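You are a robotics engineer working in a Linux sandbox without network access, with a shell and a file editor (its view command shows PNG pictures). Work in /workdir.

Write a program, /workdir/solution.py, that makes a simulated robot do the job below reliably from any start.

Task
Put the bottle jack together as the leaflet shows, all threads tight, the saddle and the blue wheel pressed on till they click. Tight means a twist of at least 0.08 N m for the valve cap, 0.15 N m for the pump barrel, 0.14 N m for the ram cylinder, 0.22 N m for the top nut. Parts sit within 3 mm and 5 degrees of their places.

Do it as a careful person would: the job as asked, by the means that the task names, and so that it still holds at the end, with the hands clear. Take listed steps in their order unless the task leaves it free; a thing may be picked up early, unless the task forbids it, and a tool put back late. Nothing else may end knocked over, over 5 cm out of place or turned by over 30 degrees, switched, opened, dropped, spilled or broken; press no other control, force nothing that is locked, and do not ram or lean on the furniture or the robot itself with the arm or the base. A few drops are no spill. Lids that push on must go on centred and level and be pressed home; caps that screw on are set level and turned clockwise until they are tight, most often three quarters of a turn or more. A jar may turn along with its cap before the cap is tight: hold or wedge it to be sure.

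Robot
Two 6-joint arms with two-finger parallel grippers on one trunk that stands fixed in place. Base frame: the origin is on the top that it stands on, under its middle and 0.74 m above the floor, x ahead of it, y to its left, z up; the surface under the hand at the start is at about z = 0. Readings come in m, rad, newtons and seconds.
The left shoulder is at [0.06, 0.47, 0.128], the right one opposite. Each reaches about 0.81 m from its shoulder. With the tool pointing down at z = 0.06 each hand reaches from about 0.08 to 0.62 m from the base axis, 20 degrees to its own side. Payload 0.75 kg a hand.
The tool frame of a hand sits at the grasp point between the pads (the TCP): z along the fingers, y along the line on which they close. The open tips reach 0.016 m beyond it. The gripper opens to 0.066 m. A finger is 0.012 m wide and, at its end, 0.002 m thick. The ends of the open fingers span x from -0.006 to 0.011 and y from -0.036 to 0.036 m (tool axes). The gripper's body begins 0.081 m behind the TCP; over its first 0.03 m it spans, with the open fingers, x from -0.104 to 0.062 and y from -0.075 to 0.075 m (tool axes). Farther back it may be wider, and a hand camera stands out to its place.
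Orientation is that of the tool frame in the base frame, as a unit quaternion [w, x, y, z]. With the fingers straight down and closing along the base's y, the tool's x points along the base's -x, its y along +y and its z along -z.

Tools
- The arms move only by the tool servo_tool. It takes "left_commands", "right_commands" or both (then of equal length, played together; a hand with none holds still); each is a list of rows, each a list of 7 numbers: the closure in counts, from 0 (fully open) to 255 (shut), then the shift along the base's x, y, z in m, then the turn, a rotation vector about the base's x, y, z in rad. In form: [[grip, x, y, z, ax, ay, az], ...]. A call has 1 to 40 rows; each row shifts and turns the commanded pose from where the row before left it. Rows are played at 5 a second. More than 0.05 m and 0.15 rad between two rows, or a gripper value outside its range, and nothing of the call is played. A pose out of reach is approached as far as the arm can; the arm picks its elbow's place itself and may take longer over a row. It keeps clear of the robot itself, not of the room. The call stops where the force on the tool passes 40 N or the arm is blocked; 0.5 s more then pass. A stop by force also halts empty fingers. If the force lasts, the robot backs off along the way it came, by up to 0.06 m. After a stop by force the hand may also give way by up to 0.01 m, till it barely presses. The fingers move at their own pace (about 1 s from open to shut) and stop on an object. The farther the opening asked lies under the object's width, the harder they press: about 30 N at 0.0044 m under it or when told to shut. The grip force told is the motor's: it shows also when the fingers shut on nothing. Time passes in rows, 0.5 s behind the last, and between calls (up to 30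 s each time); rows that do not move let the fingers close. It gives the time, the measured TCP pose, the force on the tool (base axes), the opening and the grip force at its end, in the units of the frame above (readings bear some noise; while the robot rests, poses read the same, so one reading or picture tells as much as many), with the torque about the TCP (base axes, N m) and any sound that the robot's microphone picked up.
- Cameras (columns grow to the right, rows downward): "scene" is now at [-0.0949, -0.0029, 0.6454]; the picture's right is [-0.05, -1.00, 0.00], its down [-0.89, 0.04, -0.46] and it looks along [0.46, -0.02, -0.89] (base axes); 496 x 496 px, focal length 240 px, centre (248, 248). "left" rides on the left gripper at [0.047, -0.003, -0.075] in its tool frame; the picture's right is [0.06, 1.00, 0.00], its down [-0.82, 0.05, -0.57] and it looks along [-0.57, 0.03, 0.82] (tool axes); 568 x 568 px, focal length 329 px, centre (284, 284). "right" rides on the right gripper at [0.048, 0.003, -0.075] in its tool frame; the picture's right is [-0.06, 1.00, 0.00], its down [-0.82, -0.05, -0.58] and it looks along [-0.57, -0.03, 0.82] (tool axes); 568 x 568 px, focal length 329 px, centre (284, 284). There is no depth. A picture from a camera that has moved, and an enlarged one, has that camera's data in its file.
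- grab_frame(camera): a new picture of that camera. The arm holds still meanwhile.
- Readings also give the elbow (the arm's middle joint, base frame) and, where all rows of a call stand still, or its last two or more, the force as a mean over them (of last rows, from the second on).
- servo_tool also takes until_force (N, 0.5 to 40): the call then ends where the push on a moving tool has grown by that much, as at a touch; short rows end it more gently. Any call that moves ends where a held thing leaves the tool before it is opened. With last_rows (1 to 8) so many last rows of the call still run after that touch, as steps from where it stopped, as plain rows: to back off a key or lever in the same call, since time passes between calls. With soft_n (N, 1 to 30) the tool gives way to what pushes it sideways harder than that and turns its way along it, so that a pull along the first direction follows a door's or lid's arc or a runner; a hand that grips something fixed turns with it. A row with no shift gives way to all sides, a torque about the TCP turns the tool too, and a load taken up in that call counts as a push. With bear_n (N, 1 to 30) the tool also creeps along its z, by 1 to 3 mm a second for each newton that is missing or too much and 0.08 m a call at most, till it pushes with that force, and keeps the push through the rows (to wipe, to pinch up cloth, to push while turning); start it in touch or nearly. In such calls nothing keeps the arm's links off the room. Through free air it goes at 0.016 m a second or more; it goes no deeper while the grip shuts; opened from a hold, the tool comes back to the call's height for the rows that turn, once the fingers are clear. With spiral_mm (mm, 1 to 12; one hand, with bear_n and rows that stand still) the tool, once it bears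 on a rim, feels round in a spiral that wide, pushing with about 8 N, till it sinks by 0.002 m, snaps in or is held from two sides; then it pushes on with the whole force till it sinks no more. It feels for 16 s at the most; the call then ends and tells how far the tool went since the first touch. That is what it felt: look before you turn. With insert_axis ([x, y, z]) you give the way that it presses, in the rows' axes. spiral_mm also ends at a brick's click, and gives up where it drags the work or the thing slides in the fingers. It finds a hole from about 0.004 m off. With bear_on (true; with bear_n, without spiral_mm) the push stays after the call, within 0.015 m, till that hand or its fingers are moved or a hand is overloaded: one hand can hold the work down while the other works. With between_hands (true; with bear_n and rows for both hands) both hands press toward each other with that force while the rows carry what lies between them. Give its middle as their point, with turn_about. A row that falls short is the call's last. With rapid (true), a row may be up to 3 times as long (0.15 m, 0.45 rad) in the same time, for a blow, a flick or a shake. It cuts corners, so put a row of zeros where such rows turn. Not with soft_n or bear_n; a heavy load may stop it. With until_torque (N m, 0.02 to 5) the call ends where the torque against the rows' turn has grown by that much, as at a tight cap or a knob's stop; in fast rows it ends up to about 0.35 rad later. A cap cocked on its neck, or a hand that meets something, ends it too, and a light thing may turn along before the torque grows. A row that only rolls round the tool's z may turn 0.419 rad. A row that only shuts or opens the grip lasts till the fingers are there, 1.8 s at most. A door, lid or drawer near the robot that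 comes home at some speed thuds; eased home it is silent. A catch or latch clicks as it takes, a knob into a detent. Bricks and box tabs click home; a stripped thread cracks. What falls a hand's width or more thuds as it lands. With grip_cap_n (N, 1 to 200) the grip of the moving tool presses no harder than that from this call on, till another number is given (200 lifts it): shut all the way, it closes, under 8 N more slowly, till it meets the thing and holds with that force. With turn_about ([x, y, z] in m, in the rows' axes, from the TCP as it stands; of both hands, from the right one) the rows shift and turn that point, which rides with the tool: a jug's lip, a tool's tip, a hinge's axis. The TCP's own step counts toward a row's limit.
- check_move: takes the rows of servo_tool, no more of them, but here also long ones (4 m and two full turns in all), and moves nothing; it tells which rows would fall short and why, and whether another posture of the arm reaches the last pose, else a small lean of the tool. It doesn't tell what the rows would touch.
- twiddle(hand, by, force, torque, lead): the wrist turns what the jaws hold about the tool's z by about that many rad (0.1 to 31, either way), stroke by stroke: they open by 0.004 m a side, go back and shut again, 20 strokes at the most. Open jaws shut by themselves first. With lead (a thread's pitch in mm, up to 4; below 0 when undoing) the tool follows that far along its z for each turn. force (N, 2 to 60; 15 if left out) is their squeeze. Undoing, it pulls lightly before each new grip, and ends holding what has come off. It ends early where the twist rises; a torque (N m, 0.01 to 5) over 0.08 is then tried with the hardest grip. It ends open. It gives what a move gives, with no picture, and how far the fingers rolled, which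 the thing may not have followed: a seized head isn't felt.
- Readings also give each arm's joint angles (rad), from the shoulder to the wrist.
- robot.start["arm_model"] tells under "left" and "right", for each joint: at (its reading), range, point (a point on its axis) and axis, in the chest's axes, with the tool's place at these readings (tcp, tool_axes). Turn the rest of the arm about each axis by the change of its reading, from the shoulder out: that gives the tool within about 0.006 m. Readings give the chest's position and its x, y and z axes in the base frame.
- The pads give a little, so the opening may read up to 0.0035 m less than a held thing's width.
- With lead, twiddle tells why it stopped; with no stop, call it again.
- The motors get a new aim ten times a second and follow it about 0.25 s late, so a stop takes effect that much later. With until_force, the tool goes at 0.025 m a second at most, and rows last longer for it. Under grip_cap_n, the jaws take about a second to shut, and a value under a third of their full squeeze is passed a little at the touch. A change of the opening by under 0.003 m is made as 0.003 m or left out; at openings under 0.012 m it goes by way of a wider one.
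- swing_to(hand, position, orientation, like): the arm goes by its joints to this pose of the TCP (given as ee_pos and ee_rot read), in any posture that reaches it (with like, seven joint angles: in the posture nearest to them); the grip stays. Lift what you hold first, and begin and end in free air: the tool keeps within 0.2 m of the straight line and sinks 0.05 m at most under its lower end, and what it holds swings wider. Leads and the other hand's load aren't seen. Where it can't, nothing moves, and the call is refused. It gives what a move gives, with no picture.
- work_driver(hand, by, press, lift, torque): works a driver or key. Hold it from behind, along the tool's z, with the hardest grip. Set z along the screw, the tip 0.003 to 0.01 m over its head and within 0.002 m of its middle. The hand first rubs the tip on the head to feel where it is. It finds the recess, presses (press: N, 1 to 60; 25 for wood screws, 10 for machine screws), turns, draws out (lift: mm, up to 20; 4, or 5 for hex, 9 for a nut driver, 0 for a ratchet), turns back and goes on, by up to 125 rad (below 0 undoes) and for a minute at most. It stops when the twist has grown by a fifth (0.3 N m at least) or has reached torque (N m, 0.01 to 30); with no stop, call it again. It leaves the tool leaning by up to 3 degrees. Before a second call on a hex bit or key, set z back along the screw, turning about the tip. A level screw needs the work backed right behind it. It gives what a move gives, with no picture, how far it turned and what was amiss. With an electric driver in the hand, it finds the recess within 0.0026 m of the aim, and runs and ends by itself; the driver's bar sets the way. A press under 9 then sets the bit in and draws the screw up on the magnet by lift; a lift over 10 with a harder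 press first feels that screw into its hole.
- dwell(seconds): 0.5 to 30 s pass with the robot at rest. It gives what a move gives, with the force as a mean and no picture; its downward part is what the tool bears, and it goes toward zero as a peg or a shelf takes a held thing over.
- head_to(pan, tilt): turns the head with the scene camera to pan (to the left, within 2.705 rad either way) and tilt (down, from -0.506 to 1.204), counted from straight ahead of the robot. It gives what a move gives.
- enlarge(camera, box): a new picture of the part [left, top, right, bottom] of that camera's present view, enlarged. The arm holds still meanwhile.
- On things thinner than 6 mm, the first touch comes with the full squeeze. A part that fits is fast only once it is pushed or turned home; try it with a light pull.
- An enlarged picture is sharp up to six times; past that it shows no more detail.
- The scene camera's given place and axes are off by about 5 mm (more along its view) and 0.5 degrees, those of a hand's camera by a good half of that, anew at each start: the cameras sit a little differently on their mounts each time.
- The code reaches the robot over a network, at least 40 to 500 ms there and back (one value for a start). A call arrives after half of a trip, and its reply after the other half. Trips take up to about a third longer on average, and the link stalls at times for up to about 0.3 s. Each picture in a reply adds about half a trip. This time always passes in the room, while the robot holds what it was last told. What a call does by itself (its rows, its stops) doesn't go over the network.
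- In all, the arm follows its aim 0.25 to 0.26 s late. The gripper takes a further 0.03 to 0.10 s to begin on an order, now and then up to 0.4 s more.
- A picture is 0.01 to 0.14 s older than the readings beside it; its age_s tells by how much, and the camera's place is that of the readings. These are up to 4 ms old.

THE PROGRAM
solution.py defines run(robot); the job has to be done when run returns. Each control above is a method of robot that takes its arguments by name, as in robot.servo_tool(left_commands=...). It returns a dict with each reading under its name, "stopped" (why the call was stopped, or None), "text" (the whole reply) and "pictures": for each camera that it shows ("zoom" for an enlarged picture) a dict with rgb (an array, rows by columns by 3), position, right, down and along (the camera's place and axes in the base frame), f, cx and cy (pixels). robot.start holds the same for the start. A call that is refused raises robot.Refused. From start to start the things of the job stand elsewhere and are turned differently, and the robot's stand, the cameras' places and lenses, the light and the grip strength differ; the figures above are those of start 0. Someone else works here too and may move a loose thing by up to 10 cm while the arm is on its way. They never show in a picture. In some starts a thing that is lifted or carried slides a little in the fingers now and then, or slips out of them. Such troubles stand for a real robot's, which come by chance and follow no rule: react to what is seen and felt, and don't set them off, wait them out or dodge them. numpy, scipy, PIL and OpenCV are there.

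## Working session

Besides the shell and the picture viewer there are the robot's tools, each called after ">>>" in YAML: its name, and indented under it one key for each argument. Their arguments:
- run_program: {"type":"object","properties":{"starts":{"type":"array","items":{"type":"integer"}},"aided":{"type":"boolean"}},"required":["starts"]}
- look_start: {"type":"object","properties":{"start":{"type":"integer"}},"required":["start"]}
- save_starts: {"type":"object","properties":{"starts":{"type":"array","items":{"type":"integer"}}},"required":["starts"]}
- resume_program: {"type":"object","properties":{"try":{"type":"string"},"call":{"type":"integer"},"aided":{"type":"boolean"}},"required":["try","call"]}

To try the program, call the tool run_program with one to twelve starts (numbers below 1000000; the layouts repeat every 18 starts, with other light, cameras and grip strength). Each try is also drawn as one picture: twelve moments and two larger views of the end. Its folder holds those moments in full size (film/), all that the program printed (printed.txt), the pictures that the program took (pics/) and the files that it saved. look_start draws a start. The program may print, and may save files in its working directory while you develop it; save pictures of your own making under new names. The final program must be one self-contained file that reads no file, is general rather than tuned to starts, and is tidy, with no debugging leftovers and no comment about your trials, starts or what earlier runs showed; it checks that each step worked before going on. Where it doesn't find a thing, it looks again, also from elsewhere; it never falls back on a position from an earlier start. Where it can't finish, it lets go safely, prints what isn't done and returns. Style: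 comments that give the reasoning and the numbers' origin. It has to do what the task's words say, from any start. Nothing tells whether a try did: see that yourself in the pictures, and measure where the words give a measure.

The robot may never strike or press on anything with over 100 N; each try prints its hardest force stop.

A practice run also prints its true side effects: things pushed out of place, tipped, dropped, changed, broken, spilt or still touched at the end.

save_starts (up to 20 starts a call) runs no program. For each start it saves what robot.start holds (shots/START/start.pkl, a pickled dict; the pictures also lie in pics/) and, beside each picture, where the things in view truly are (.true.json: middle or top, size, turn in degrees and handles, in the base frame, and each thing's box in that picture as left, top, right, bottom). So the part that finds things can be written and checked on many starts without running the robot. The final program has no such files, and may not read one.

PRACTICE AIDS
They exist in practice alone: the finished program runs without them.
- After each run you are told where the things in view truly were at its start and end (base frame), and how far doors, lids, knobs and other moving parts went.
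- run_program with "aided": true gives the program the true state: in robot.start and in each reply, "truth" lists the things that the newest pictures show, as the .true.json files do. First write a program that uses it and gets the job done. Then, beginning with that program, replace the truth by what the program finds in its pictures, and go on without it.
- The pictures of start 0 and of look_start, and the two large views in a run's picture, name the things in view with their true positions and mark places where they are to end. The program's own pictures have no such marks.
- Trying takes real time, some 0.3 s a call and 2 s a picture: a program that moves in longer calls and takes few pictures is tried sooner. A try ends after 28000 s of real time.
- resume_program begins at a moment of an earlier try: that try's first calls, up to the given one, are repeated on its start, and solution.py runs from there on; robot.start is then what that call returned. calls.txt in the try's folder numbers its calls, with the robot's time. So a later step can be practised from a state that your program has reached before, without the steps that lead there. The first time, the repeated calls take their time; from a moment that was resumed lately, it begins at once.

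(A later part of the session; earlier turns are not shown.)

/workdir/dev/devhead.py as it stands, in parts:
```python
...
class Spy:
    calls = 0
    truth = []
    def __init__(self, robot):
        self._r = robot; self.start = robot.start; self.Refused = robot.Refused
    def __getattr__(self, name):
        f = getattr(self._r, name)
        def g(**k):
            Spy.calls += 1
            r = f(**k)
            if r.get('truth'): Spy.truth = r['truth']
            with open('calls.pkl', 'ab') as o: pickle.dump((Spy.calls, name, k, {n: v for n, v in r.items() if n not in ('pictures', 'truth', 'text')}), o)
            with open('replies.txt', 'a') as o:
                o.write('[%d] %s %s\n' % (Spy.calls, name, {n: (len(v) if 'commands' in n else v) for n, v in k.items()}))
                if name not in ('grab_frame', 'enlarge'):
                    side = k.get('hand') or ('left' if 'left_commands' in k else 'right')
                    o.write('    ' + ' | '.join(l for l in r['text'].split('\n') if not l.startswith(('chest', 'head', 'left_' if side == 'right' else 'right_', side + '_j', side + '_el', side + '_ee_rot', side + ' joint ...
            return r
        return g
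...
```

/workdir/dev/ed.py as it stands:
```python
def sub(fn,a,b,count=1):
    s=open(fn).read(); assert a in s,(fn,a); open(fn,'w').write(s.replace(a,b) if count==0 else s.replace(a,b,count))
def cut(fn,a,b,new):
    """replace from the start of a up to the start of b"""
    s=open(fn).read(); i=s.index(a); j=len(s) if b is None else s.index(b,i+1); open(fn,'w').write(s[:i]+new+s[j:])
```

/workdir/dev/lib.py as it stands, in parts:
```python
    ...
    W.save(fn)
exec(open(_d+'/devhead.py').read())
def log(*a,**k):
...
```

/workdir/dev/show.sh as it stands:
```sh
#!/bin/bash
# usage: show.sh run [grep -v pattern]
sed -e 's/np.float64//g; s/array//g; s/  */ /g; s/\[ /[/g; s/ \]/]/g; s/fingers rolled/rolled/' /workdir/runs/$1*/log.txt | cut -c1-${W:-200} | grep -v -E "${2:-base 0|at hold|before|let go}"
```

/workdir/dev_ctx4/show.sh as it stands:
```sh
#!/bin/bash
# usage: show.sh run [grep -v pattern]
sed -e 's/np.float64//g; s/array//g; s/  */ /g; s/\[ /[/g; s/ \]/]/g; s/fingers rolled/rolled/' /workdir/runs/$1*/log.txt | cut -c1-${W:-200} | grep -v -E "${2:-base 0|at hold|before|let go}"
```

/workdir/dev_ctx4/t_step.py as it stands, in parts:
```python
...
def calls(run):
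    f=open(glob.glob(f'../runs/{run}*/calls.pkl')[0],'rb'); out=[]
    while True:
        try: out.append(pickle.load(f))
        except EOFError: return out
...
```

```bash
cd /workdir/dev; wc -l ../runs/041*/log.txt; W=170 ./show.sh 041_start38 "view|  cost|advance|trim|at hold|let go|load|^.[0-9]*. base 0" | head -120 | tail -75; tail -n 3 ../runs/041_start38/log.txt | cut -c1-250
```

```text
   9179 ../runs/041_start38/log.txt
    443 ../runs/041_start46/log.txt
    110 ../runs/041_start49/log.txt
   8944 ../runs/041_start53/log.txt
  18676 total
[144] measure base 0.731 [0.08 -1.61 -0.05 0.06 -0.01 0.35]
[144] saved placed
[144] plan valve 0.151 left tilts [0, 0] to [183.31 75.38 18.] cam [0. 1.] hold (22.5, 0.0, 0)
[147] refind valve 0.804 [-1.77 -2.26 0.] -0.000
[156] gripped 10.400 [0.35 -0.29 0.33 0.85 2.72 -0.63]
[177] bear left 0.5 side [-0.97 -1.01 0.] tilt [-0.21 -0.41 0.08] F [0.95 -2.97 2.] w 10.4 
[178] bear left -0.5 side [-0.73 -1.06 0.] tilt [-0.31 -0.47 0.08] F [0.36 -0.99 7.65] w 10.4 
[179] bear left -0.5 side [-0.78 -1.1 0.] tilt [-0.24 -0.57 -0.08] F [0.93 -1.15 6.14] w 10.4 
[184] seated valve 0.709 [-0.16 0.08 -1.13 -0.11 -0.08 -0.01]
[184] saved 0
[184] plan valve 0.154 left tilts [0, 0] to [165. 20.88 18.] cam [-0.5 0.87] hold (22.5, 0.0, 0)
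[187] refind valve 0.826 [-3.74 -1.72 0.] -0.001
[196] gripped 10.400 [-0.22 0.69 0.45 0.9 -0.66 -4.23]
[221] bear left 1.3 side [-0.5 -0.48 0.] tilt [0. -0.1 0.12] F [0.17 -2.93 2.84] w 10.6 
[222] bear left -0.1 side [-0.3 -0.48 0.] tilt [0. -0.1 0.11] F [0.28 -2.82 7.21] w 10.6 
[223] bear left -0.1 side [-0.3 -0.48 0.] tilt [0. -0.1 0.11] F [0.15 -2.65 6.] w 10.6 
[228] seated valve 0.658 [0.01 0.09 -0.33 -0.11 -0.01 0.12]
[228] saved 1
[228] plan cap 0.092 left tilts [0, 0] to [183.08 75.73 23.5] cam [0. 1.] hold (15, 0.0, 0)
[231] refind cap 0.931 [0.59 1.15 0.] -0.000
[236] gripped 27.700 [-0.04 -0.63 0.79 -2.49 0.13 -2.]
[259] bear left 4.9 side [-0.62 -0.48 0.] tilt [-0.18 -0.02 -0.09] F [-0.11 0.3 6.73] w 27.4 
[259] strokes -1.571 2.280
[266] twiddle 0 left 2.5 side [-0.56 1.17] rot 90 F [1.67 -5.96 -1.17] w 43.4 rolled: 3.142 | strokes: 2
[272] twiddle 3.142 left 4.0 side [-1.14 0.17] rot 90 F [1.38 -3.83 -2.17] w 42.6 rolled: 3.142 | strokes: 2
[277] twiddle 6.284 left 2.6 side [-1.56 2.37] rot 90 F [1.17 -4.28 -2.14] w 42.6 rolled: 3.142 | strokes: 2
[283] twiddle 9.426 left -0.9 side [-2.16 1.76] rot 90 F [-0.2 0.63 -0.24] w 42.6 rolled: 3.142 | strokes: 2
[289] twiddle 12.568 left 0.1 side [-0.65 1.66] rot 90 F [1.07 -3.7 -1.66] w 42.3 rolled: 3.142 | strokes: 2
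[295] twiddle 15.710 left -1.0 side [-0.85 1.16] rot 90 F [0.49 -1.2 -2.52] w 42.3 rolled: 3.142 | strokes: 2
[300] twiddle 18.852 left 1.7 side [3.58 -0.72] rot -83 F [-0.66 2.42 0.03] w 65.8 rolled: 0.89 | strokes: 2 | stopped: the twist at the wrist rose to the torque asked fo
[306] twiddle 19.742 left -14.0 side [-4.48 -0.34] rot -20 F [-2.35 3.11 3.99] w 37.0 rolled: 0.14 | strokes: 1 | stopped: the grip shut on nothing
[311] twiddle 19.882 left 3.1 side [4.06 -3.23] rot -69 F [0.07 -0.45 -0.03] w 65.8 rolled: 0.14 | strokes: 2 | stopped: the twist at the wrist rose to the torque asked f
[314] twiddle 20.022 left -14.6 side [8.6 -1.31] rot -1 F [-0.09 0.25 4.02] w 0.0 rolled: 0.349 | strokes: 2 | stopped: the grip shut on nothing
[320] twiddle 20.371 left 1.5 side [12.18 3.79] rot -92 F [1.04 -2.75 -0.72] w 0.0 rolled: 0.0 | strokes: 0 | stopped: the jaws are shut, and hold nothing
[326] twiddle 20.371 left 1.1 side [0.86 -0.63] rot -90 F [-0.62 1.54 0.92] w 0.0 rolled: 0.0 | strokes: 0 | stopped: the jaws are shut, and hold nothing
[328] twiddle 20.371 left -0.1 side [0.85 0.67] rot -90 F [-1.37 4.33 0.39] w 0.0 rolled: 0.0 | strokes: 0 | stopped: the jaws are shut, and hold nothing
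[330] twiddle 20.371 left -0.0 side [0.65 0.66] rot -90 F [-1.72 4.78 -0.15] w 0.0 rolled: 0.0 | strokes: 0 | stopped: the jaws are shut, and hold nothing
[332] twiddle 20.371 left -0.0 side [0.34 0.47] rot -90 F [-0.31 1.23 0.7] w 0.0 rolled: 0.0 | strokes: 0 | stopped: the jaws are shut, and hold nothing
[334] twiddle 20.371 left 0.1 side [-0.05 -0.04] rot -90 F [0.6 -0.96 0.72] w 0.0 rolled: 0.0 | strokes: 0 | stopped: the jaws are shut, and hold nothing
[336] twiddle 20.371 left -0.1 side [-0.05 -0.44] rot -90 F [0.29 -1.02 0.76] w 0.0 rolled: 0.0 | strokes: 0 | stopped: the jaws are shut, and hold nothing
[338] twiddle 20.371 left -0.4 side [0.35 -0.14] rot -90 F [0.33 -0.73 -0.05] w 0.0 rolled: 0.0 | strokes: 0 | stopped: the jaws are shut, and hold nothing
[340] twiddle 20.371 left -0.5 side [0.16 -0.04] rot -90 F [-0.45 0.73 -0.34] w 0.0 rolled: 0.0 | strokes: 0 | stopped: the jaws are shut, and hold nothing
[342] twiddle 20.371 left -0.5 side [0.65 0.26] rot -90 F [0.34 -0.78 0.13] w 0.0 rolled: 0.0 | strokes: 0 | stopped: the jaws are shut, and hold nothing
[344] twiddle 20.371 left -0.6 side [0.55 0.26] rot -90 F [0.4 -0.97 0.23] w 0.0 rolled: 0.0 | strokes: 0 | stopped: the jaws are shut, and hold nothing
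[346] twiddle 20.371 left -0.3 side [0.35 0.76] rot -90 F [0.15 -1.15 -0.33] w 0.0 rolled: 0.0 | strokes: 0 | stopped: the jaws are shut, and hold nothing
[348] twiddle 20.371 left -0.3 side [0.84 1.07] rot -90 F [-0.04 -0.01 -0.08] w 0.0 rolled: 0.0 | strokes: 0 | stopped: the jaws are shut, and hold nothing
[350] twiddle 20.371 left -0.2 side [0.65 0.96] rot -90 F [-0.14 0.01 0.32] w 0.0 rolled: 0.0 | strokes: 0 | stopped: the jaws are shut, and hold nothing
[356] twiddle 20.371 left 1.7 side [0.57 -0.33] rot -90 F [0.41 -1.13 1.02] w 0.0 rolled: 0.0 | strokes: 0 | stopped: the jaws are shut, and hold nothing
[362] twiddle 20.371 left 1.0 side [0.26 -0.03] rot -90 F [0.67 -1.2 0.23] w 0.0 rolled: 0.0 | strokes: 0 | stopped: the jaws are shut, and hold nothing
[364] twiddle 20.371 left 0.9 side [-0.24 -0.03] rot -90 F [0.36 -0.7 0.09] w 0.0 rolled: 0.0 | strokes: 0 | stopped: the jaws are shut, and hold nothing
[366] twiddle 20.371 left 0.9 side [-0.14 0.07] rot -90 F [0.54 -0.69 -0.11] w 0.0 rolled: 0.0 | strokes: 0 | stopped: the jaws are shut, and hold nothing
[368] twiddle 20.371 left 0.7 side [-0.94 -0.33] rot -90 F [0.1 -0.1 0.32] w 0.0 rolled: 0.0 | strokes: 0 | stopped: the jaws are shut, and hold nothing
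[370] twiddle 20.371 left 0.8 side [-0.95 -0.33] rot -90 F [-0.87 3. -0.03] w 0.0 rolled: 0.0 | strokes: 0 | stopped: the jaws are shut, and hold nothing
[372] twiddle 20.371 left 1.0 side [-0.25 -0.13] rot -90 F [-0.39 1.47 -0.36] w 0.0 rolled: 0.0 | strokes: 0 | stopped: the jaws are shut, and hold nothing
[374] twiddle 20.371 left 1.1 side [-0.65 -0.03] rot -90 F [-0.3 1.29 0.38] w 0.0 rolled: 0.0 | strokes: 0 | stopped: the jaws are shut, and hold nothing
[376] twiddle 20.371 left 1.5 side [-0.94 -1.03] rot -89 F [-0.91 2.93 -0.2] w 0.0 rolled: 0.0 | strokes: 0 | stopped: the jaws are shut, and hold nothing
[382] twiddle 20.371 left 1.2 side [0.17 -1.23] rot -90 F [-0.27 0.66 -0.51] w 0.0 rolled: 0.0 | strokes: 0 | stopped: the jaws are shut, and hold nothing
[388] twiddle 20.371 left 0.7 side [-0.04 -0.73] rot -90 F [0.48 -1.1 0.95] w 0.0 rolled: 0.0 | strokes: 0 | stopped: the jaws are shut, and hold nothing
[390] twiddle 20.371 left 0.3 side [-0.33 -1.13] rot -90 F [0.73 -2.47 0.67] w 0.0 rolled: 0.0 | strokes: 0 | stopped: the jaws are shut, and hold nothing
[392] twiddle 20.371 left -0.1 side [0.36 -0.03] rot -90 F [0.72 -2.79 0.74] w 0.0 rolled: 0.0 | strokes: 0 | stopped: the jaws are shut, and hold nothing
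[394] twiddle 20.371 left -0.6 side [0.66 0.27] rot -90 F [0.98 -2.77 0.13] w 0.0 rolled: 0.0 | strokes: 0 | stopped: the jaws are shut, and hold nothing
[396] twiddle 20.371 left -0.6 side [0.66 0.47] rot -90 F [-0.12 0.06 -0.14] w 0.0 rolled: 0.0 | strokes: 0 | stopped: the jaws are shut, and hold nothing
[398] twiddle 20.371 left -0.3 side [0.25 1.07] rot -90 F [-0.86 2.42 -0.46] w 0.0 rolled: 0.0 | strokes: 0 | stopped: the jaws are shut, and hold nothing
[400] twiddle 20.371 left -0.3 side [0.55 0.87] rot -90 F [0.22 -0.67 0.04] w 0.0 rolled: 0.0 | strokes: 0 | stopped: the jaws are shut, and hold nothing
[402] twiddle 20.371 left -0.6 side [0.26 0.67] rot -90 F [0.41 -0.8 0.47] w 0.0 rolled: 0.0 | strokes: 0 | stopped: the jaws are shut, and hold nothing
[404] twiddle 20.371 left -0.7 side [0.06 0.57] rot -90 F [-0.59 0.45 0.53] w 0.0 rolled: 0.0 | strokes: 0 | stopped: the jaws are shut, and hold nothing
[406] twiddle 20.371 left -0.8 side [0.65 0.97] rot -90 F [0.33 -0.87 0.01] w 0.0 rolled: 0.0 | strokes: 0 | stopped: the jaws are shut, and hold nothing
[408] twiddle 20.371 left -0.8 side [0.86 0.97] rot -90 F [0.44 -1.19 0.78] w 0.0 rolled: 0.0 | strokes: 0 | stopped: the jaws are shut, and hold nothing
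[414] twiddle 20.371 left -1.2 side [-0.44 1.06] rot -90 F [0.52 -2.26 -0.24] w 0.0 rolled: 0.0 | strokes: 0 | stopped: the jaws are shut, and hold nothing
[420] twiddle 20.371 left -2.4 side [-1.35 1.27] rot -90 F [0.74 -1.67 0.69] w 0.0 rolled: 0.0 | strokes: 0 | stopped: the jaws are shut, and hold nothing
[425] twiddle 20.371 left -1.1 side [-0.15 1.66] rot -90 F [-0.45 1.65 0.14] w 0.0 rolled: 0.0 | strokes: 0 | stopped: the jaws are shut, and hold nothing
[428] twiddle 20.371 left -0.6 side [1.06 -0.63] rot -90 F [-0.99 2.68 -0.75] w 0.0 rolled: 0.0 | strokes: 0 | stopped: the jaws are shut, and hold nothing
[431] twiddle 20.371 left -0.6 side [0.25 0.57] rot -90 F [-0.89 2.41 0.28] w 0.0 rolled: 0.0 | strokes: 0 | stopped: the jaws are shut, and hold nothing
[433] twiddle 20.371 left -0.9 side [0.55 0.87] rot -90 F [0.37 -1.23 0.45] w 0.0 rolled: 0.0 | strokes: 0 | stopped: the jaws are shut, and hold nothing
[436] twiddle 20.371 left -0.8 side [-0.65 0.17] rot -90 F [0.84 -2.52 -0.28] w 0.0 rolled: 0.0 | strokes: 0 | stopped: the jaws are shut, and hold nothing
[24395] twiddle 20.371 left -0.3 side [-0.33 -0.93] rot -90 F [ 0.15 -0.61 -0.03] w 0.0 fingers rolled: 0.0 | strokes: 0 | stopped: the jaws are shut, and hold nothing
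[24397] twiddle 20.371 left -0.1 side [-0.54 -0.44] rot -90 F [-0.85  2.8  -0.36] w 0.0 fingers rolled: 0.0 | strokes: 0 | stopped: the jaws are shut, and hold nothing
[24399] twiddle 20.371 left -0.0 side [ 0.16 -0.63] rot -90 F [-0.26  1.46  0.48] w 0.0 fingers rolled: 0.0 | strokes: 0 | stopped: the jaws are shut, and hold nothing
```

```bash
cd /workdir/dev; python3 - <<'EOF'
from ed import *
sub('devhead.py',"            Spy.calls += 1\n","            Spy.calls += 1\n            if Spy.calls > 3600 or time.time() - Spy.t0 > 5400: raise SystemExit('dev guard')\n")
sub('devhead.py',"    calls = 0\n","    calls = 0\n    t0 = time.time()\n")
EOF
awk '/^\[(29[5-9]|30[0-9]|31[0-4])\]/{p=1} /^\[315\]/{exit} p' ../runs/041_start38/replies.txt | cut -c1-420 | grep -A1 twiddle | grep -v '^--'; W=190 ./show.sh 041_start53 "view|  cost|advance|trim|at hold|let go|load|^.[0-9]*. base 0|drag" | head -48 | tail -22
```

```text
[295] twiddle {'hand': 'left', 'by': 3.14, 'force': 20, 'torque': 0.12, 'lead': 1.5}
    clock: 478.8 | left_ee_pos: [0.1814, 0.0778, 0.0465] | left_force: [0.9, -1.8, -2.0] | left_mean force: [0.49, -1.2, -2.52] | left_moment: [0.04, -0.01, -0.01] | left_width: 0.0423 | left_grasp_force: 0.2 | fingers rolled: 3.142 | strokes: 2
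[300] twiddle {'hand': 'left', 'by': 3.14, 'force': 20, 'torque': 0.12, 'lead': 1.5}
    clock: 515.3 | left_ee_pos: [0.1858, 0.0759, 0.0492] | left_force: [-0.1, 2.0, -0.8] | left_mean force: [-0.66, 2.42, 0.03] | left_moment: [-0.11, 0.05, -0.02] | left_width: 0.0658 | left_grasp_force: 0.0 | fingers rolled: 0.89 | strokes: 2 | stopped: the twist at the wrist rose to the torque asked for
[306] twiddle {'hand': 'left', 'by': 3.14, 'force': 20, 'torque': 0.12, 'lead': 1.5}
    clock: 565.6 | left_ee_pos: [0.1778, 0.0763, 0.0335] | left_force: [-3.0, 2.5, 3.6] | left_mean force: [-2.35, 3.11, 3.99] | left_moment: [0.12, 0.09, -0.18] | left_width: 0.037 | left_grasp_force: 16.2 | fingers rolled: 0.14 | strokes: 1 | stopped: the grip shut on nothing
[311] twiddle {'hand': 'left', 'by': 3.14, 'force': 20, 'torque': 0.12, 'lead': 1.5}
    clock: 599.6 | left_ee_pos: [0.1863, 0.0734, 0.0506] | left_force: [0.6, -0.7, -0.2] | left_mean force: [0.07, -0.45, -0.03] | left_moment: [-0.03, 0.06, 0.01] | left_width: 0.0658 | left_grasp_force: 0.1 | fingers rolled: 0.14 | strokes: 2 | stopped: the twist at the wrist rose to the torque asked for
[314] twiddle {'hand': 'left', 'by': 3.14, 'force': 20, 'torque': 0.12, 'lead': 1.5}
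    clock: 666.1 | left_ee_pos: [0.1908, 0.0753, 0.0329] | left_force: [0.0, 0.7, 4.0] | left_mean force: [-0.09, 0.25, 4.02] | left_moment: [0.06, 0.13, 0.01] | left_width: 0.0 | left_grasp_force: 24.1 | fingers rolled: 0.349 | strokes: 2 | stopped: the grip shut on nothing
[88] gripped 10.700 [-0.71 -0.13 -0.43 1.76 -3.19 -1.65]
[106] bear left -2.1 side [0.26 -1.02 0.] tilt [0.23 -0.37 -0.01] F [-0.47 0.52 5.04] w 10.4 
[107] bear left -2.2 side [0.16 -1.02 0.] tilt [0.23 -0.37 -0.01] F [0.52 -0.13 5.93] w 10.4 
[112] seated valve 0.660 [-0.14 0.01 -0.55 0.1 -0.17 -0.15]
[112] saved 0
[112] plan valve 0.163 left tilts [0, 0] to [308.62 133.85 18.] cam [-0. -1.] hold (22.5, 0.0, 0)
[115] refind valve 0.832 [-0.91 -0.65 0.] -0.001
[124] gripped 10.400 [0.17 -0.19 -1.09 0.75 0.91 10.3]
[144] bear left -1.2 side [0.75 -0.46 0.] tilt [0.23 -0.22 -0.39] F [0.04 0.27 3.3] w 10.7 
[145] bear left -1.2 side [0.75 -0.45 0.] tilt [0.23 -0.22 -0.27] F [-0.87 1.53 5.61] w 10.7 
[150] seated valve 0.527 [-0.28 -0.09 -0.65 0.09 -0.38 0.07]
[150] saved 1
[150] plan cap 0.079 left tilts [0, 0] to [366.74 138.2 23.5] cam [-0.71 -0.71] hold (15, 0.0, 0)
[153] refind cap 0.918 [-0.21 0.95 0.] -0.000
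[163] gripped 27.800 [-0.42 -0.07 -0.68 0.49 -3.32 -2.87]
[186] bear left 3.0 side [0. -0.83 0.] tilt [0.03 0.03 0.22] F [-4.22 4.31 6.] w 27.4 
[187] bear left 3.0 side [0. -0.83 0.] tilt [0.03 0.03 0.22] F [-4.32 4.37 5.04] w 27.4 
[187] strokes -1.571 3.040
[195] twiddle 0 left 4.7 side [-0.44 0.19] rot 90 F [1.62 -2.06 -0.7] w 44.4 rolled: 3.142 | strokes: 2
[201] twiddle 3.142 left 4.2 side [-0.8 1.59] rot 90 F [1.79 -2.15 -1.44] w 44.4 rolled: 3.142 | strokes: 2
[207] twiddle 6.284 left 1.0 side [0.98 2.57] rot 90 F [-0.89 2.01 -11.12] w 43.7 rolled: 3.142 | strokes: 2
[212] twiddle 9.426 left 2.7 side [0.08 0.38] rot 90 F [-0.77 0.94 -1.47] w 44.4 rolled: 3.142 | strokes: 2
```

```bash
cd /workdir/dev; W=150 ./show.sh 041_start46 "view|  cost|advance|trim|at hold|let go|load|^.[0-9]*. base 0|drag|saved|bear|gripped" | grep -E "twiddle|strokes" | cut -c1-170 | head -44; head -c 600 ../runs/041_start38/calls.txt | head -5
```

```text
[158] strokes -1.571 2.800
[164] twiddle 0 left 4.8 side [0.45 1.68] rot 90 F [-0.54 1. -2.37] w 44.2 rolled: 3.142 | strokes: 2
[170] twiddle 3.142 left 4.2 side [-1.74 1.05] rot 90 F [1.33 -4.13 -2.38] w 44.2 rolled: 3.142 | strokes: 2
[175] twiddle 6.284 left 2.8 side [-0.32 0.36] rot 90 F [1.65 -4.3 -1.92] w 44.2 rolled: 3.142 | strokes: 2
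[181] twiddle 9.426 left 1.9 side [-0.03 -0.14] rot 90 F [-0.57 1.02 -2.61] w 44.2 rolled: 3.142 | strokes: 2
[185] twiddle 12.568 left 1.1 side [-0.58 0.99] rot 90 F [1.6 -3.97 -2.35] w 44.2 rolled: 3.142 | strokes: 2
[191] twiddle 15.710 left -1.6 side [-0.49 0.49] rot 90 F [0.41 -0.89 -1.92] w 44.2 rolled: 3.142 | strokes: 2
[196] twiddle 18.852 left -12.3 side [-1.6 1.59] rot -45 F [0.21 -0.44 -0.06] w 66.1 rolled: 0.785 | strokes: 2 | stopped: the twist at the wrist rose
[201] twiddle 19.637 left 1.6 side [-0.82 -0.13] rot -83 F [0.09 0.01 -0.04] w 43.1 rolled: 0.0 | strokes: 2 | stopped: the twist at the wrist rose to
[231] strokes -1.571 2.760
[237] twiddle 0 left 3.2 side [0.02 0.6] rot 90 F [1.85 -4.3 -2.09] w 43.7 rolled: 3.142 | strokes: 2
[243] twiddle 3.142 left 4.6 side [-0.19 -0.91] rot 90 F [1.75 -4.53 -1.84] w 42.6 rolled: 3.142 | strokes: 2
[249] twiddle 6.284 left 1.7 side [-2.24 -0.51] rot 90 F [1.58 -3.71 -2.42] w 42.6 rolled: 3.142 | strokes: 2
[255] twiddle 9.426 left 1.6 side [-2.12 -0.31] rot 90 F [1.92 -4.81 -2.33] w 42.6 rolled: 3.142 | strokes: 2
[261] twiddle 12.568 left 3.3 side [-5.75 0.8] rot 90 F [2.83 -8.38 -1.6] w 42.6 rolled: 3.142 | strokes: 2
[267] twiddle 15.710 left -1.4 side [-5.22 -0.59] rot 90 F [0.72 -2.55 0.16] w 42.6 rolled: 3.142 | strokes: 2
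[273] twiddle 18.852 left -0.8 side [3.26 0.71] rot -74 F [0.41 -0.85 -0.22] w 65.5 rolled: 0.489 | strokes: 2 | stopped: the twist at the wrist rose 
[279] twiddle 19.341 left -5.7 side [-1.86 -0.85] rot -77 F [-0.64 -0.3 0.09] w 65.2 rolled: 0.0 | strokes: 2 | stopped: the twist at the wrist rose t
[449] strokes -0.280 0.280
[456] twiddle 0 left 5.3 side [0.04 -0.89] rot 16 F [1.73 -1.85 0.77] w 39.2 rolled: 0.559 | strokes: 1
[478] twiddle 4.472 left 3.8 side [0.39 0.46] rot 15 F [1.33 -1.87 0.05] w 38.9 rolled: 0.559 | strokes: 1
[499] twiddle 8.944 left 3.5 side [0.58 -0.94] rot 15 F [-1.61 2.31 -0.11] w 38.4 rolled: 0.559 | strokes: 1
[522] twiddle 13.416 left 1.4 side [0.91 0.08] rot 16 F [-2.45 3.01 -0.81] w 38.6 rolled: 0.559 | strokes: 1
[549] twiddle 17.888 left -0.7 side [-1.87 -0.17] rot 16 F [-0.34 0.56 -0.71] w 38.6 rolled: 0.559 | strokes: 1
[558] twiddle 19.565 left -0.3 side [-1.76 -0.87] rot 20 F [1.1 -0.86 -0.02] w 38.4 rolled: 0.314 | strokes: 2 | stopped: the twist at the wrist rose 
[560] twiddle 19.879 left -1.4 side [1.92 0.61] rot -0 F [2.25 -2.82 0.4] w 38.6 rolled: 0.279 | strokes: 2 | stopped: the twist at the wrist rose to 
[783] strokes -1.571 2.600
[790] twiddle 0 left 6.5 side [-0.75 -0.26] rot 90 F [1.81 -3.71 -1.1] w 48.7 rolled: 3.142 | strokes: 2
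[795] twiddle 3.142 left 4.9 side [-0.51 0.66] rot 90 F [2.12 -4.07 -1.47] w 48.7 rolled: 3.142 | strokes: 2
[801] twiddle 6.284 left 1.8 side [-2.56 -0.24] rot 90 F [2.03 -4.02 -1.03] w 48.7 rolled: 3.142 | strokes: 2
[806] twiddle 9.426 left 2.7 side [-0.74 0.36] rot 90 F [1.31 -2.64 -1.91] w 48.7 rolled: 3.142 | strokes: 2
[811] twiddle 12.568 left 3.3 side [-2.04 0.46] rot 91 F [3.24 -6.94 0.02] w 48.7 rolled: 3.142 | strokes: 2
[816] twiddle 15.710 left 1.1 side [-2.65 0.47] rot 90 F [2.77 -5.47 -0.94] w 48.7 rolled: 3.142 | strokes: 2
[822] twiddle 18.852 left -3.3 side [-0.06 -1.62] rot -18 F [-0.46 1.03 -0.96] w 48.7 rolled: 0.75 | strokes: 2 | stopped: the twist at the wrist rose
[825] twiddle 19.602 left -0.9 side [1.61 -0.21] rot -74 F [-0.12 0.49 0.37] w 49.3 rolled: 0.157 | strokes: 2 | stopped: the twist at the wrist rose 
1 8.6 s servo_tool
2 9.6 s servo_tool
3 12.0 s servo_tool
4 13.2 s head_to
5 13.3 s grab_frame
```

```bash
cd /workdir/dev; W=190 ./show.sh 041_start49 "view|  cost|at hold|let go" | tail -n +3 | awk '!/drag/ || ++n%5==1' | cut -c1-175 | head -60
```

```text
[14] cost 1.012 0 [-0.03 0.13 -0. 1.9 -0.08 -0.22] [0.03 -0.05 0.03 -0.28 -0.75 -0.68 -0. -0. -0.06 0.42 -1.65] [333.69 79.17] -0.687
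[17] cost 1.971 0 [0. 0.65 -0.17 1.67 -0.35 -0.07] [-0.81 0.73 -0.93 -0.46 -2.56 -1.56 -0. 0. 0.52 -2.41 -4.18] [333.95 76.73] -0.935
[20] cost 2.533 0 [-0. 0.48 -0.02 1.65 -0.39 -0.08] [-1.41 -0.3 -1.27 -1.65 -2.66 -1.41 -0. 0. 0.07 -2.84 -4.01] [334.31 76.23] -0.955
[23] cost 3.177 0 [-0. 0.36 0.11 1.61 -0.46 -0.14] [-1.82 -0.11 -1.35 -1.86 -1.55 -0.53 0. -0. -0.32 -2.11 -5.2] [334.23 76.53] -0.893
[26] cost 3.367 0 [-0. 0.37 0.1 1.62 -0.47 -0.17] [-1.8 -0.03 -1.34 -1.7 -1.24 -0.34 -0. -0. -0.25 -1.78 -5.38] [334.24 76.55] -0.875
[29] cost 3.809 0 [-0. 0.36 0.1 1.6 -0.48 -0.16] [-1.89 -0.04 -1.28 -1.98 -1.07 -0.19 -0. 0. -0.28 -1.75 -5.54] [334.27 76.53] -0.880
[32] cost 4.604 0 [-0. 0.35 0.11 1.61 -0.47 -0.16] [-1.86 0.06 -1.36 -1.68 -1.21 -0.29 0. -0. -0.26 -1.54 -5.63] [334.22 76.62] -0.889
[36] cost 7.994 0 [0.88 0.34 -0.35 -2.56 -0.37 1.67] [-0.73 0.24 0.23 1.73 0.03 1.36 -0.01 0.77 0.21 -2.29 -2.26] [329.16 72.34] -1.624
[39] cost 11.112 0 [0.95 0.09 -0.03 -2.44 -0.64 1.45] [-1.9 -1.23 -1.95 1.51 0.93 2.25 -0.04 1.07 0.89 -5.48 -0.64] [330.74 73.09] -1.399
[42] cost 14.964 0 [1.01 -0.2 0.09 -2.53 -0.5 1.63] [-2.77 -2.7 -1.45 -2.74 -1.61 0.88 -0.05 0.62 -0.09 -7.56 -3.72] [330.64 73.48] -1.415
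[45] cost 17.454 0 [0.92 -0.52 0.23 -2.67 -0.45 1.47] [-2.78 -2.13 -1.71 -2.33 -1.62 0.77 -0.04 1.48 -0.95 -8.22 1.07] [331.17 72.96] -1.335
[48] cost 21.379 0 [0.92 -0.52 0.29 -2.64 -0.54 1.44] [-3.1 -2.19 -1.48 -1.35 -0.58 1.59 -0.05 1.28 -0.81 -7.42 1.1] [331.2 73.19] -1.331
[51] cost 28.589 0 [0.9 -0.57 0.38 -2.72 -0.5 1.45] [-2.65 -1.77 -2.27 -2.15 -1.22 0.99 -0.04 1.85 -1.69 -6.27 1.69] [331.16 72.58] -1.335
[54] cost 31.795 0 [0.89 -0.48 0.35 -2.7 -0.47 1.42] [-2.57 -1.57 -2.47 -1.75 -1.68 0.62 -0.04 1.85 -1.93 -4.94 1.54] [331.11 72.55] -1.342
[55] unsuited handle [0.33 0.1] -46.342
[55] unsuited pin [0.33 0.1] 43.658
[55] unsuited handle [0.33 0.12] -46.342
[55] unsuited washer [0.36 0.1] -61.342
[55] unsuited pin [0.31 0.1] 58.658
[55] slide left 0.195 [-0. 0.05] -60.000 []
[58] base 0.719 [-0.26 0.06 -0.06 0.01 0.04 -0.04]
[67] gripped 24.100 [0.33 0.86 0.35 -1.31 0.43 -4.18]
[69] drag 0.125 [40.48 -24.01 0.51 -0.06 0.67 58.18] [3. -6.8 -3.2] 24.100
[74] drag 41.728 [25.29 -13.48 1.11 -0.51 -0.37 33.16] [6.5 -11.2 0.7] 26.600
[79] drag 90.264 [6.47 -3.95 2.13 -0.47 -0.56 7.78] [4.6 -9.7 -0.7] 28.100
[85] TROUBLE there is no free way for the left arm
[85] saved trouble85
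[95] refresh True []
[95] stock []
[98] measure base 0.713 [1.34 -6.17 -0.35 0.21 -0.04 9.48]
[98] unsuited handle [0.32 0.12] -50.211
[98] unsuited handle [0.32 0.12] -50.211
[98] slide left 0.191 [-0. -0.] -15.000 []
[101] base 0.702 [-0.38 -0.02 -0.19 -0.12 0.09 0.02]
[106] gripped 24.100 [-0.57 -0.94 -0.34 3.09 1.88 -3.8]
[110] drag 13.255 [0.65 1.22 1.08 -0.3 -0.22 2.08] [-2.9 3.6 -0.5] 24.800
[115] TROUBLE there is no free way for the left arm
[115] saved trouble115
[125] refresh True []
[125] stock []
[128] measure base 0.726 [-0.35 -0.62 -0.02 -0.33 -0.06 3.4]
[128] saved placed
[128] plan valve 0.381 left tilts [15, 15] to [315.76 189.62 18.] cam [-0.93 -0.25] hold (22.5, -0.2617993877991494, 0)
[131] refind valve 0.922 [-2.35 0.09 0.] 0.000
[140] gripped 10.400 [3.3 0.01 4.47 0.17 9.77 -0.2]
[146] load valve 10.700 ((0.77), ([-0.11, 0.61, 0.2 , -0.02, -0.06, -0.01])) ((0.78), ([-0.45, 0.69, 0.89, -0.24, -0.03, 0.01]))
[146] base 0.751 [0.22 0.26 0.05 0.07 0.03 0.04]
[147] advance left 45.0 side [0.84 0.11 0.] tilt [0.06 -0.18 -0.5] F [0.5 0.3 2.8] w 10.7 
[148] advance left 38.2 side [0.36 -0.2 0.] tilt [-0.18 -0.05 -0.08] F [0. -0.3 2.4] w 10.7 
[149] advance left 34.1 side [0.72 0.08 0.] tilt [-0.17 -0.05 -0.06] F [0.5 -0.9 1.7] w 10.7 
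[150] advance left 31.9 side [-0.48 -1.3 0.] tilt [0.28 0.04 0.25] F [-0.6 -0.3 1.9] w 10.7 
[151] advance left 29.5 side [-0.59 -0.99 0.] tilt [0.33 -0.12 0.04] F [0.3 0.3 1.7] w 10.7 
[152] advance left 26.8 side [-0.12 -0.15 0.] tilt [0.1 -0.13 0.19] F [-0.3 0. 1.4] w 10.7 
[153] advance left 26.2 side [-0.04 0.22 0.] tilt [0. 0.01 -0.16] F [-2.2 0.9 0.2] w 10.7 
[155] load valve 10.700 ((0.76), ([-0.05, 0.1 , 0.1 , -0.05, 0.01, 0.01])) ((0.79), ([-0.29, 0.13, 0.54, -0.43, 0.44, 0.1]))
[155] base 0.750 [-0.1 -0.03 -0.1 0.05 0.11 -0.1]
[156] advance left 22.4 side [1.48 0.92 0.] tilt [-0.07 -0.43 -0.23] F [-0.1 -0.1 2.3] w 10.7 
[157] advance left 20.4 side [0.56 1.07 0.] tilt [0. -0.21 -0.38] F [-1.2 0.8 0.4] w 10.7 
[158] advance left 16.8 side [1.52 -0.16 0.] tilt [0.02 -0.21 -0.37] F [0.3 0.8 2.2] w 10.7 
[159] advance left 16.1 side [0.81 0.27 0.] tilt [-0.23 -0.08 0.18] F [1.6 -0.6 1.] w 10.7 
```

```bash
cd /workdir/dev; W=230 ./show.sh 041_start49 "view|  cost" | tail -n 14; grep "at hold" ../runs/041_start49/log.txt | tail -1; python3 - <<'EOF'
import pickle,numpy as np
np.set_printoptions(precision=1,suppress=True,linewidth=200)
f=open('../runs/041_start49/calls.pkl','rb')
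while True:
    try: n,name,k,r=pickle.load(f)
    except EOFError: break
    if 132<=n<=141 and name=='servo_tool': print(n,np.sum(k['left_commands'],axis=0)[1:4]*1e3,np.array(r['left_ee_pos'])*1e3,r['left_force'],r['left_joint angles'])
EOF
```

```text
[160] trim left 15.3 side [0.1 -0.74 0.] tilt [0. -0.42 0.16] F [0.7 -1.9 0.9] w 10.7 
[161] trim left 13.6 side [-0.9 0.78 0.] tilt [-0.12 0.35 -0.39] F [-2.5 3.5 -0.2] w 10.7 
[162] trim left 13.7 side [-0.69 0.59 0.] tilt [-0.07 0.34 0.01] F [-0.3 -0.3 -1.] w 10.7 
[163] trim left 13.8 side [-0.55 0.46 0.] tilt [-0.1 0.24 0.12] F [0.4 -0.5 -0.7] w 10.7 
[164] advance left 10.0 side [0.24 0.53 0.] tilt [-0.22 -0.08 0.05] F [1.1 0. 2.2] w 10.7 
[165] bear left 4.5 side [0.24 0.35 0.] tilt [-0.1 -0.12 0.06] F [-0.15 0.66 6.4] w 10.7 
[166] bear left 4.5 side [0.29 0.32 0.] tilt [-0.12 -0.23 0.22] F [-0.78 0.87 7.46] w 10.7 
[167] spiral left 4.6 side [0.34 0.39 0.] tilt [-0.56 -0.89 -1.32] F [-1.13 2.73 9.74] w 10.7 the left tool went since the first touch: [-0.0003, 0.0002, 0.0]
[168] bear left 4.6 side [0.25 0.4 0.] tilt [-0.44 -0.88 -0.35] F [5.83 -0.93 6.51] w 10.7 
[168] TROUBLE the valve does not go in
[168] saved trouble168
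[175] load valve 10.700 ((0.7), ([-0.44, 0.12, 0.14, -0.03, -0.05, 0.01])) ((0.83), ([-0.71, 0.06, 1.13, -0.55, -4.12, 0.14]))
[179] put left 1.3 side [2.12 -2.65 0.] tilt [-0.01 -0.64 0.04] F [0.47 0.05 1.6] w 10.7 
[180] let go [199.27 250.78 28.86] [-0.1 0.74 1.61]
[139] at hold [1.94 0.39 4.32 0.85 2.46 0.81]
132 [  4.7 -12.6 -41. ] [399.9 -12.8  62.4] [-0.4, -0.4, 2.5] [0.937, 0.724, 0.0, 1.044, 0.065, 1.107, -0.124]
133 [-0.7  3.4 -1.8] [399.1  -9.7  58.4] [-3.5, 5.5, 0.7] [0.937, 0.724, 0.0, 1.052, 0.058, 1.11, -0.113]
134 [  5.4 -10.4 -19.3] [403.7 -17.5  38.9] [-2.4, 2.2, 2.4] [0.939, 0.768, 0.0, 1.044, 0.061, 1.058, -0.113]
135 [-0.9  1.8 -3.7] [402.  -16.3  32.8] [-5.3, 7.9, -0.3] [0.939, 0.782, 0.0, 1.035, 0.061, 1.073, -0.115]
136 [0.2 0.3 7.4] [402.1 -16.5  32.9] [1.6, -1.8, -0.9] [0.939, 0.782, 0.0, 1.035, 0.061, 1.073, -0.115]
137 [-0.3  0.5 -0.1] [402.1 -16.5  33. ] [1.6, -2.3, 0.0] [0.941, 0.782, 0.0, 1.035, 0.061, 1.073, -0.115]
138 [ 0.1 -0.1  0.9] [401.8 -16.2  33. ] [-0.4, 0.1, -1.6] [0.941, 0.782, 0.0, 1.035, 0.061, 1.075, -0.115]
139 [ 0.3 -0.2  0.5] [401.8 -15.7  29.7] [6.2, -7.9, -0.2] [0.941, 0.782, 0.0, 1.047, 0.061, 1.059, -0.117]
140 [0. 0. 0.] [400.8 -14.8  29.2] [1.0, -2.3, 0.2] [0.941, 0.78, 0.0, 1.049, 0.061, 1.066, -0.115]
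141 [ 1.4 -1.   6.8] [401.1 -15.5  33.7] [-1.4, 1.2, -2.7] [0.941, 0.78, 0.0, 1.033, 0.061, 1.082, -0.115]
```

```bash
cd /workdir/dev; W=170 ./show.sh 041_start46 "view|  cost|twiddle|trim|advance|let go|saved|gripped|bear" | awk '/^\[(3[0-9][0-9]|4[0-3][0-9]|5[6-9][0-9]|6[0-9][0-9])\]/' | grep -v -E "^.[0-9]*. (load|base 0.[6-9])" | head -44
```

```text
[316] seated washer 0.667 [-0.16 0.42 0.88 0.04 -0.06 0.6]
[316] plan barrel 1.387 left tilts [45, 45] to [100. 275. 0.] cam [0.18 0.68] hold (32, 0.7853981633974483, 0)
[319] other way 0.783
[319] refind barrel 0.950 [2.71 0.83 0.] -0.458
[328] at hold [-0.37 -0.47 -0.1 -0.82 -2.15 -2.77]
[338] put left 0.5 side [1.16 -0.55 0.] tilt [-0.17 0.17 0.05] F [0.24 -0.93 1.79] w 24.4 
[340] plan barrel 1.257 left tilts [0, 0] to [340.05 121.38 20.3] cam [-1. -0.] hold (32, 0.0, 0)
[343] refind barrel 0.845 [-1.06 0.91 -0.] 5.551
[350] at hold [-0.07 0.29 -0.37 -2.44 -0.14 7.49]
[355] TROUBLE the barrel slipped out of the fingers
[366] refresh True []
[366] stock []
[369] measure base 0.677 [-0.23 -0.31 -0.23 0.26 0.01 -0.1]
[369] plan barrel 1.966 left tilts [45, 45] to [85.5 89.5 12.6] cam [-0.18 0.68] hold (22, -2.356194490192345, 0)
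[372] refind barrel 0.893 [3.43 -2.48 0.] 7.666
[376] at hold [0.09 -0.2 -0.58 -0.55 -2.12 0.79]
[387] put left -0.8 side [0.31 -1.01 0.] tilt [0.11 -0.14 0.18] F [0.52 3.78 2.83] w 24.9 
[390] plan barrel 1.497 left tilts [30, 60] to [100. 175. 0.] cam [-0.43 0.25] hold (32, -1.0471975511965976, 0)
[393] other way 0.790
[393] refind barrel 0.927 [-3.3 -2.1 0.] -0.160
[396] at hold [0.52 0.04 0.44 1.76 -0.87 0.92]
[406] put left -0.3 side [0.13 -0.01 0.] tilt [0.28 -0.06 -0.3] F [-1.22 -0.16 2.8] w 24.4 
[409] plan barrel 1.259 left tilts [0, 0] to [340.07 120.89 20.3] cam [-1. 0.] hold (32, 0.0, 0)
[412] refind barrel 0.816 [-0.21 0.81 -0.] 6.931
[417] at hold [0.02 0.48 0.16 1.48 -0.93 0.95]
[563] base 0.547 [1.03 0.73 -0.69 0.21 -0.03 0.5]
[563] seated barrel 0.626 [-0.07 0.02 -1. -0.02 0.45 -5.28]
[563] plan seal 0.552 left tilts [0, 0] to [260.76 76.11 18.] cam [-1. -0.] hold (4, 0.0, 24.6)
[566] refind seal 0.968 [-0.3 -4.11 0.] 2.473
[573] at hold [-0.67 -0.1 0.35 -1.05 -1.51 -0.94]
[593] reach over seal 0.148 left [-1. -0.]
[596] base 0.252 [-0.27 2.39 -2.2 0.25 0.25 0.75]
[596] TROUBLE the base is not where it was
[606] refresh True []
[606] stock []
[609] measure base 0.693 [-0.35 7.03 -0.62 0.15 0.09 -3.6]
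[609] reach over seal 0.146 left [-1. 0.]
[626] pressed [0.12 -1.22 3.46] [-0.68 1.36 8.02]
[630] seated seal 0.162 [-0.14 -0.05 -1.3 0.01 -0.07 5.45]
[630] plan cylinder 1.557 right tilts [45, 45] to [100. 175. 0.] cam [-0.04 0.71] hold (62, 0.7853981633974483, 0)
[634] refind cylinder 0.930 [-3.42 0.02 0.] -0.441
[641] at hold [-0.12 0.13 0.14 -1.97 -0.59 0.42]
[655] put left -0.4 side [-0.57 3.46 0.] tilt [0.1 0.96 -0.34] F [0.07 -1.23 -0.43] w 30.8 
[657] plan cylinder 0.012 left tilts [0, 0] to [255.51 84.43 18.] cam [0.26 0.97] hold (100, 0.0, 0)
```

```bash
cd /workdir/dev; W=175 ./show.sh 041_start46 "view|  cost|twiddle|trim|let go|saved" | awk '/^\[(8[3-9][0-9]|9[0-9][0-9])\]/' | awk '!/advance/ || ++n%4==0' | head -50
```

```text
[832] refind ram 0.477 [-10.92 2.81 0.] 0.000
[835] refind ram 0.668 [-8.82 3.84 0.] -0.000
[844] at hold [-0.91 0.05 0.47 0.56 0.15 -0.4]
[845] gripped 21.300 [-0.76 -0.17 0.35 1.55 -1.1 1.85]
[852] load ram 21.300 ((0.33), ([0.26, -0.06, 0.2 , 0.02, 0.12, 0.02])) ((0.36), ([-1.17, 0.18, 0.16, 0.8 , -1.36, 0.8]))
[852] base 0.575 [0.25 -0.15 0.03 0.12 0. -0.19]
[857] load ram 21.300 ((0.41), ([-0.08, 0.05, -0.1 , -0.08, -0.24, -0.08])) ((0.42), ([-1.1 , 0.17, -0.98, -0.08, 0.36, -0.07]))
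[857] base 0.609 [-0.24 0.1 -0.48 0.09 -0.03 0.05]
[858] advance left 115.8 side [-1.83 -1.35 0.] tilt [0.01 -0.46 -0.15] F [3.1 11. -2.] w 21.3 
[866] bear left 82.7 side [0.59 -1.62 0.] tilt [-0.37 0.15 0.45] F [1.87 7.06 -1.56] w 21.3 
[867] advance left 71.3 side [-0.28 -0.65 0.] tilt [0.18 0.51 -0.04] F [0.2 1. -3.3] w 21.3 
[871] advance left 25.6 side [1.78 -0.38 0.] tilt [-0.14 0.3 0.14] F [-0.6 0. 3.9] w 21.3 
[875] advance left 17.7 side [3.24 0.82 0.] tilt [0.07 0.48 0.37] F [1.7 -0.2 7.5] w 21.3 
[877] bear left 15.1 side [0.95 -4.76 0.] tilt [-0.33 -1.03 -0.36] F [3.06 0.07 3.65] w 21.3 
[878] bear left 15.2 side [0.95 -4.76 0.] tilt [-0.33 -1.03 -0.36] F [3. 1. 2.38] w 21.3 
[879] spiral left 7.8 side [0.63 -3.33 0.] tilt [-1.94 -0.7 1.98] F [2.11 2.38 5.95] w 21.3 the right tool went since the first touch: [0.0, 0.0003, -0.0076]
[880] bear left 8.1 side [0.28 -4.58 0.] tilt [-1.44 -1.16 1.36] F [2.83 3.06 4.] w 21.3 
[880] TROUBLE the ram does not go in
[902] refresh True []
[902] stock []
[905] measure base 0.613 [-0.41 -0.18 -0.56 0.1 0.1 0.2]
[909] load ram 21.300 ((0.42), ([0.22, -0.1 , 0.2 , -0. , 0.35, -0.])) ((0.43), ([-0.42, -0.46, -1.5 , 0.31, -0.06, 0.3]))
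[909] base 0.643 [0.53 -0.18 -0.01 0.07 -0.03 -0.1]
[911] load ram 21.300 ((0.41), ([-0.03, -0. , 0. , -0.01, -0.08, -0.01])) ((0.45), ([-0.54, -0.35, -2.19, -0.12, 0.74, -0.13]))
[911] base 0.638 [-0.01 -0.01 -0.04 0.07 -0.06 -0.03]
[916] advance left 115.2 side [1.13 -1.81 0.] tilt [-0.26 0.11 0.05] F [1.1 0.4 -3.5] w 21.3 
[917] bear left 86.9 side [1.66 -2.36 0.] tilt [-0.43 0.22 0.21] F [1.06 3.52 -1.45] w 21.3 
[921] advance left 34.6 side [-1.36 2.38 0.] tilt [0.34 0.96 0.17] F [0.2 3.7 3.] w 21.3 
[925] advance left 18.1 side [3.13 0.81 0.] tilt [-0.16 0.43 0.29] F [1.6 5.6 7.6] w 21.3 
[929] advance left 15.1 side [3.41 -0.08 0.] tilt [-0.19 0.29 -0.44] F [2.9 2.2 7.5] w 21.3 
[931] bear left 13.9 side [0.37 -2.6 0.] tilt [0.05 -0.49 -0.] F [3.94 4.99 3.43] w 21.3 
[932] bear left 13.9 side [0.27 -2.6 0.] tilt [0.05 -0.49 -0.] F [3.73 3.57 2.65] w 21.3 
[933] spiral left 7.9 side [-1.72 -3.72 0.] tilt [0.67 0.11 -0.27] F [3.07 4.27 5.85] w 21.3 the right tool went since the first touch: [-0.0022, -0.003, -0.006] | stopped in 
[934] bear left 10.0 side [1.09 1. 0.] tilt [0.84 1.22 -0.14] F [0.27 -0.18 2.54] w 21.3 
[934] TROUBLE the ram does not go in
[955] refresh True []
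[955] stock []
[958] measure base 0.609 [-0.48 0.01 -0.56 0.09 0.13 0.08]
[961] load ram 21.300 ((0.31), ([-0.17, -0.1 , -0.05, 0.01, 0.04, 0.01])) ((0.42), ([-3.89, -0.24, 2.65, -0.15, -1.61, -0.16]))
[964] put left -0.7 side [-0.03 1.02 0.] tilt [0.03 -0.25 -0.08] F [-0.24 0.52 -1.44] w 21.3 
[966] plan ram 1.775 right tilts [45, 45] to [253.95 84.83 18.] cam [0.61 0.35] hold (126, 0.7853981633974483, 0)
[970] refind ram 0.347 [-19.05 17.65 0.] -0.000
[973] refind ram 0.307 [5.86 -22.96 0.] 0.000
[973] TROUBLE the ram is not where it was
```

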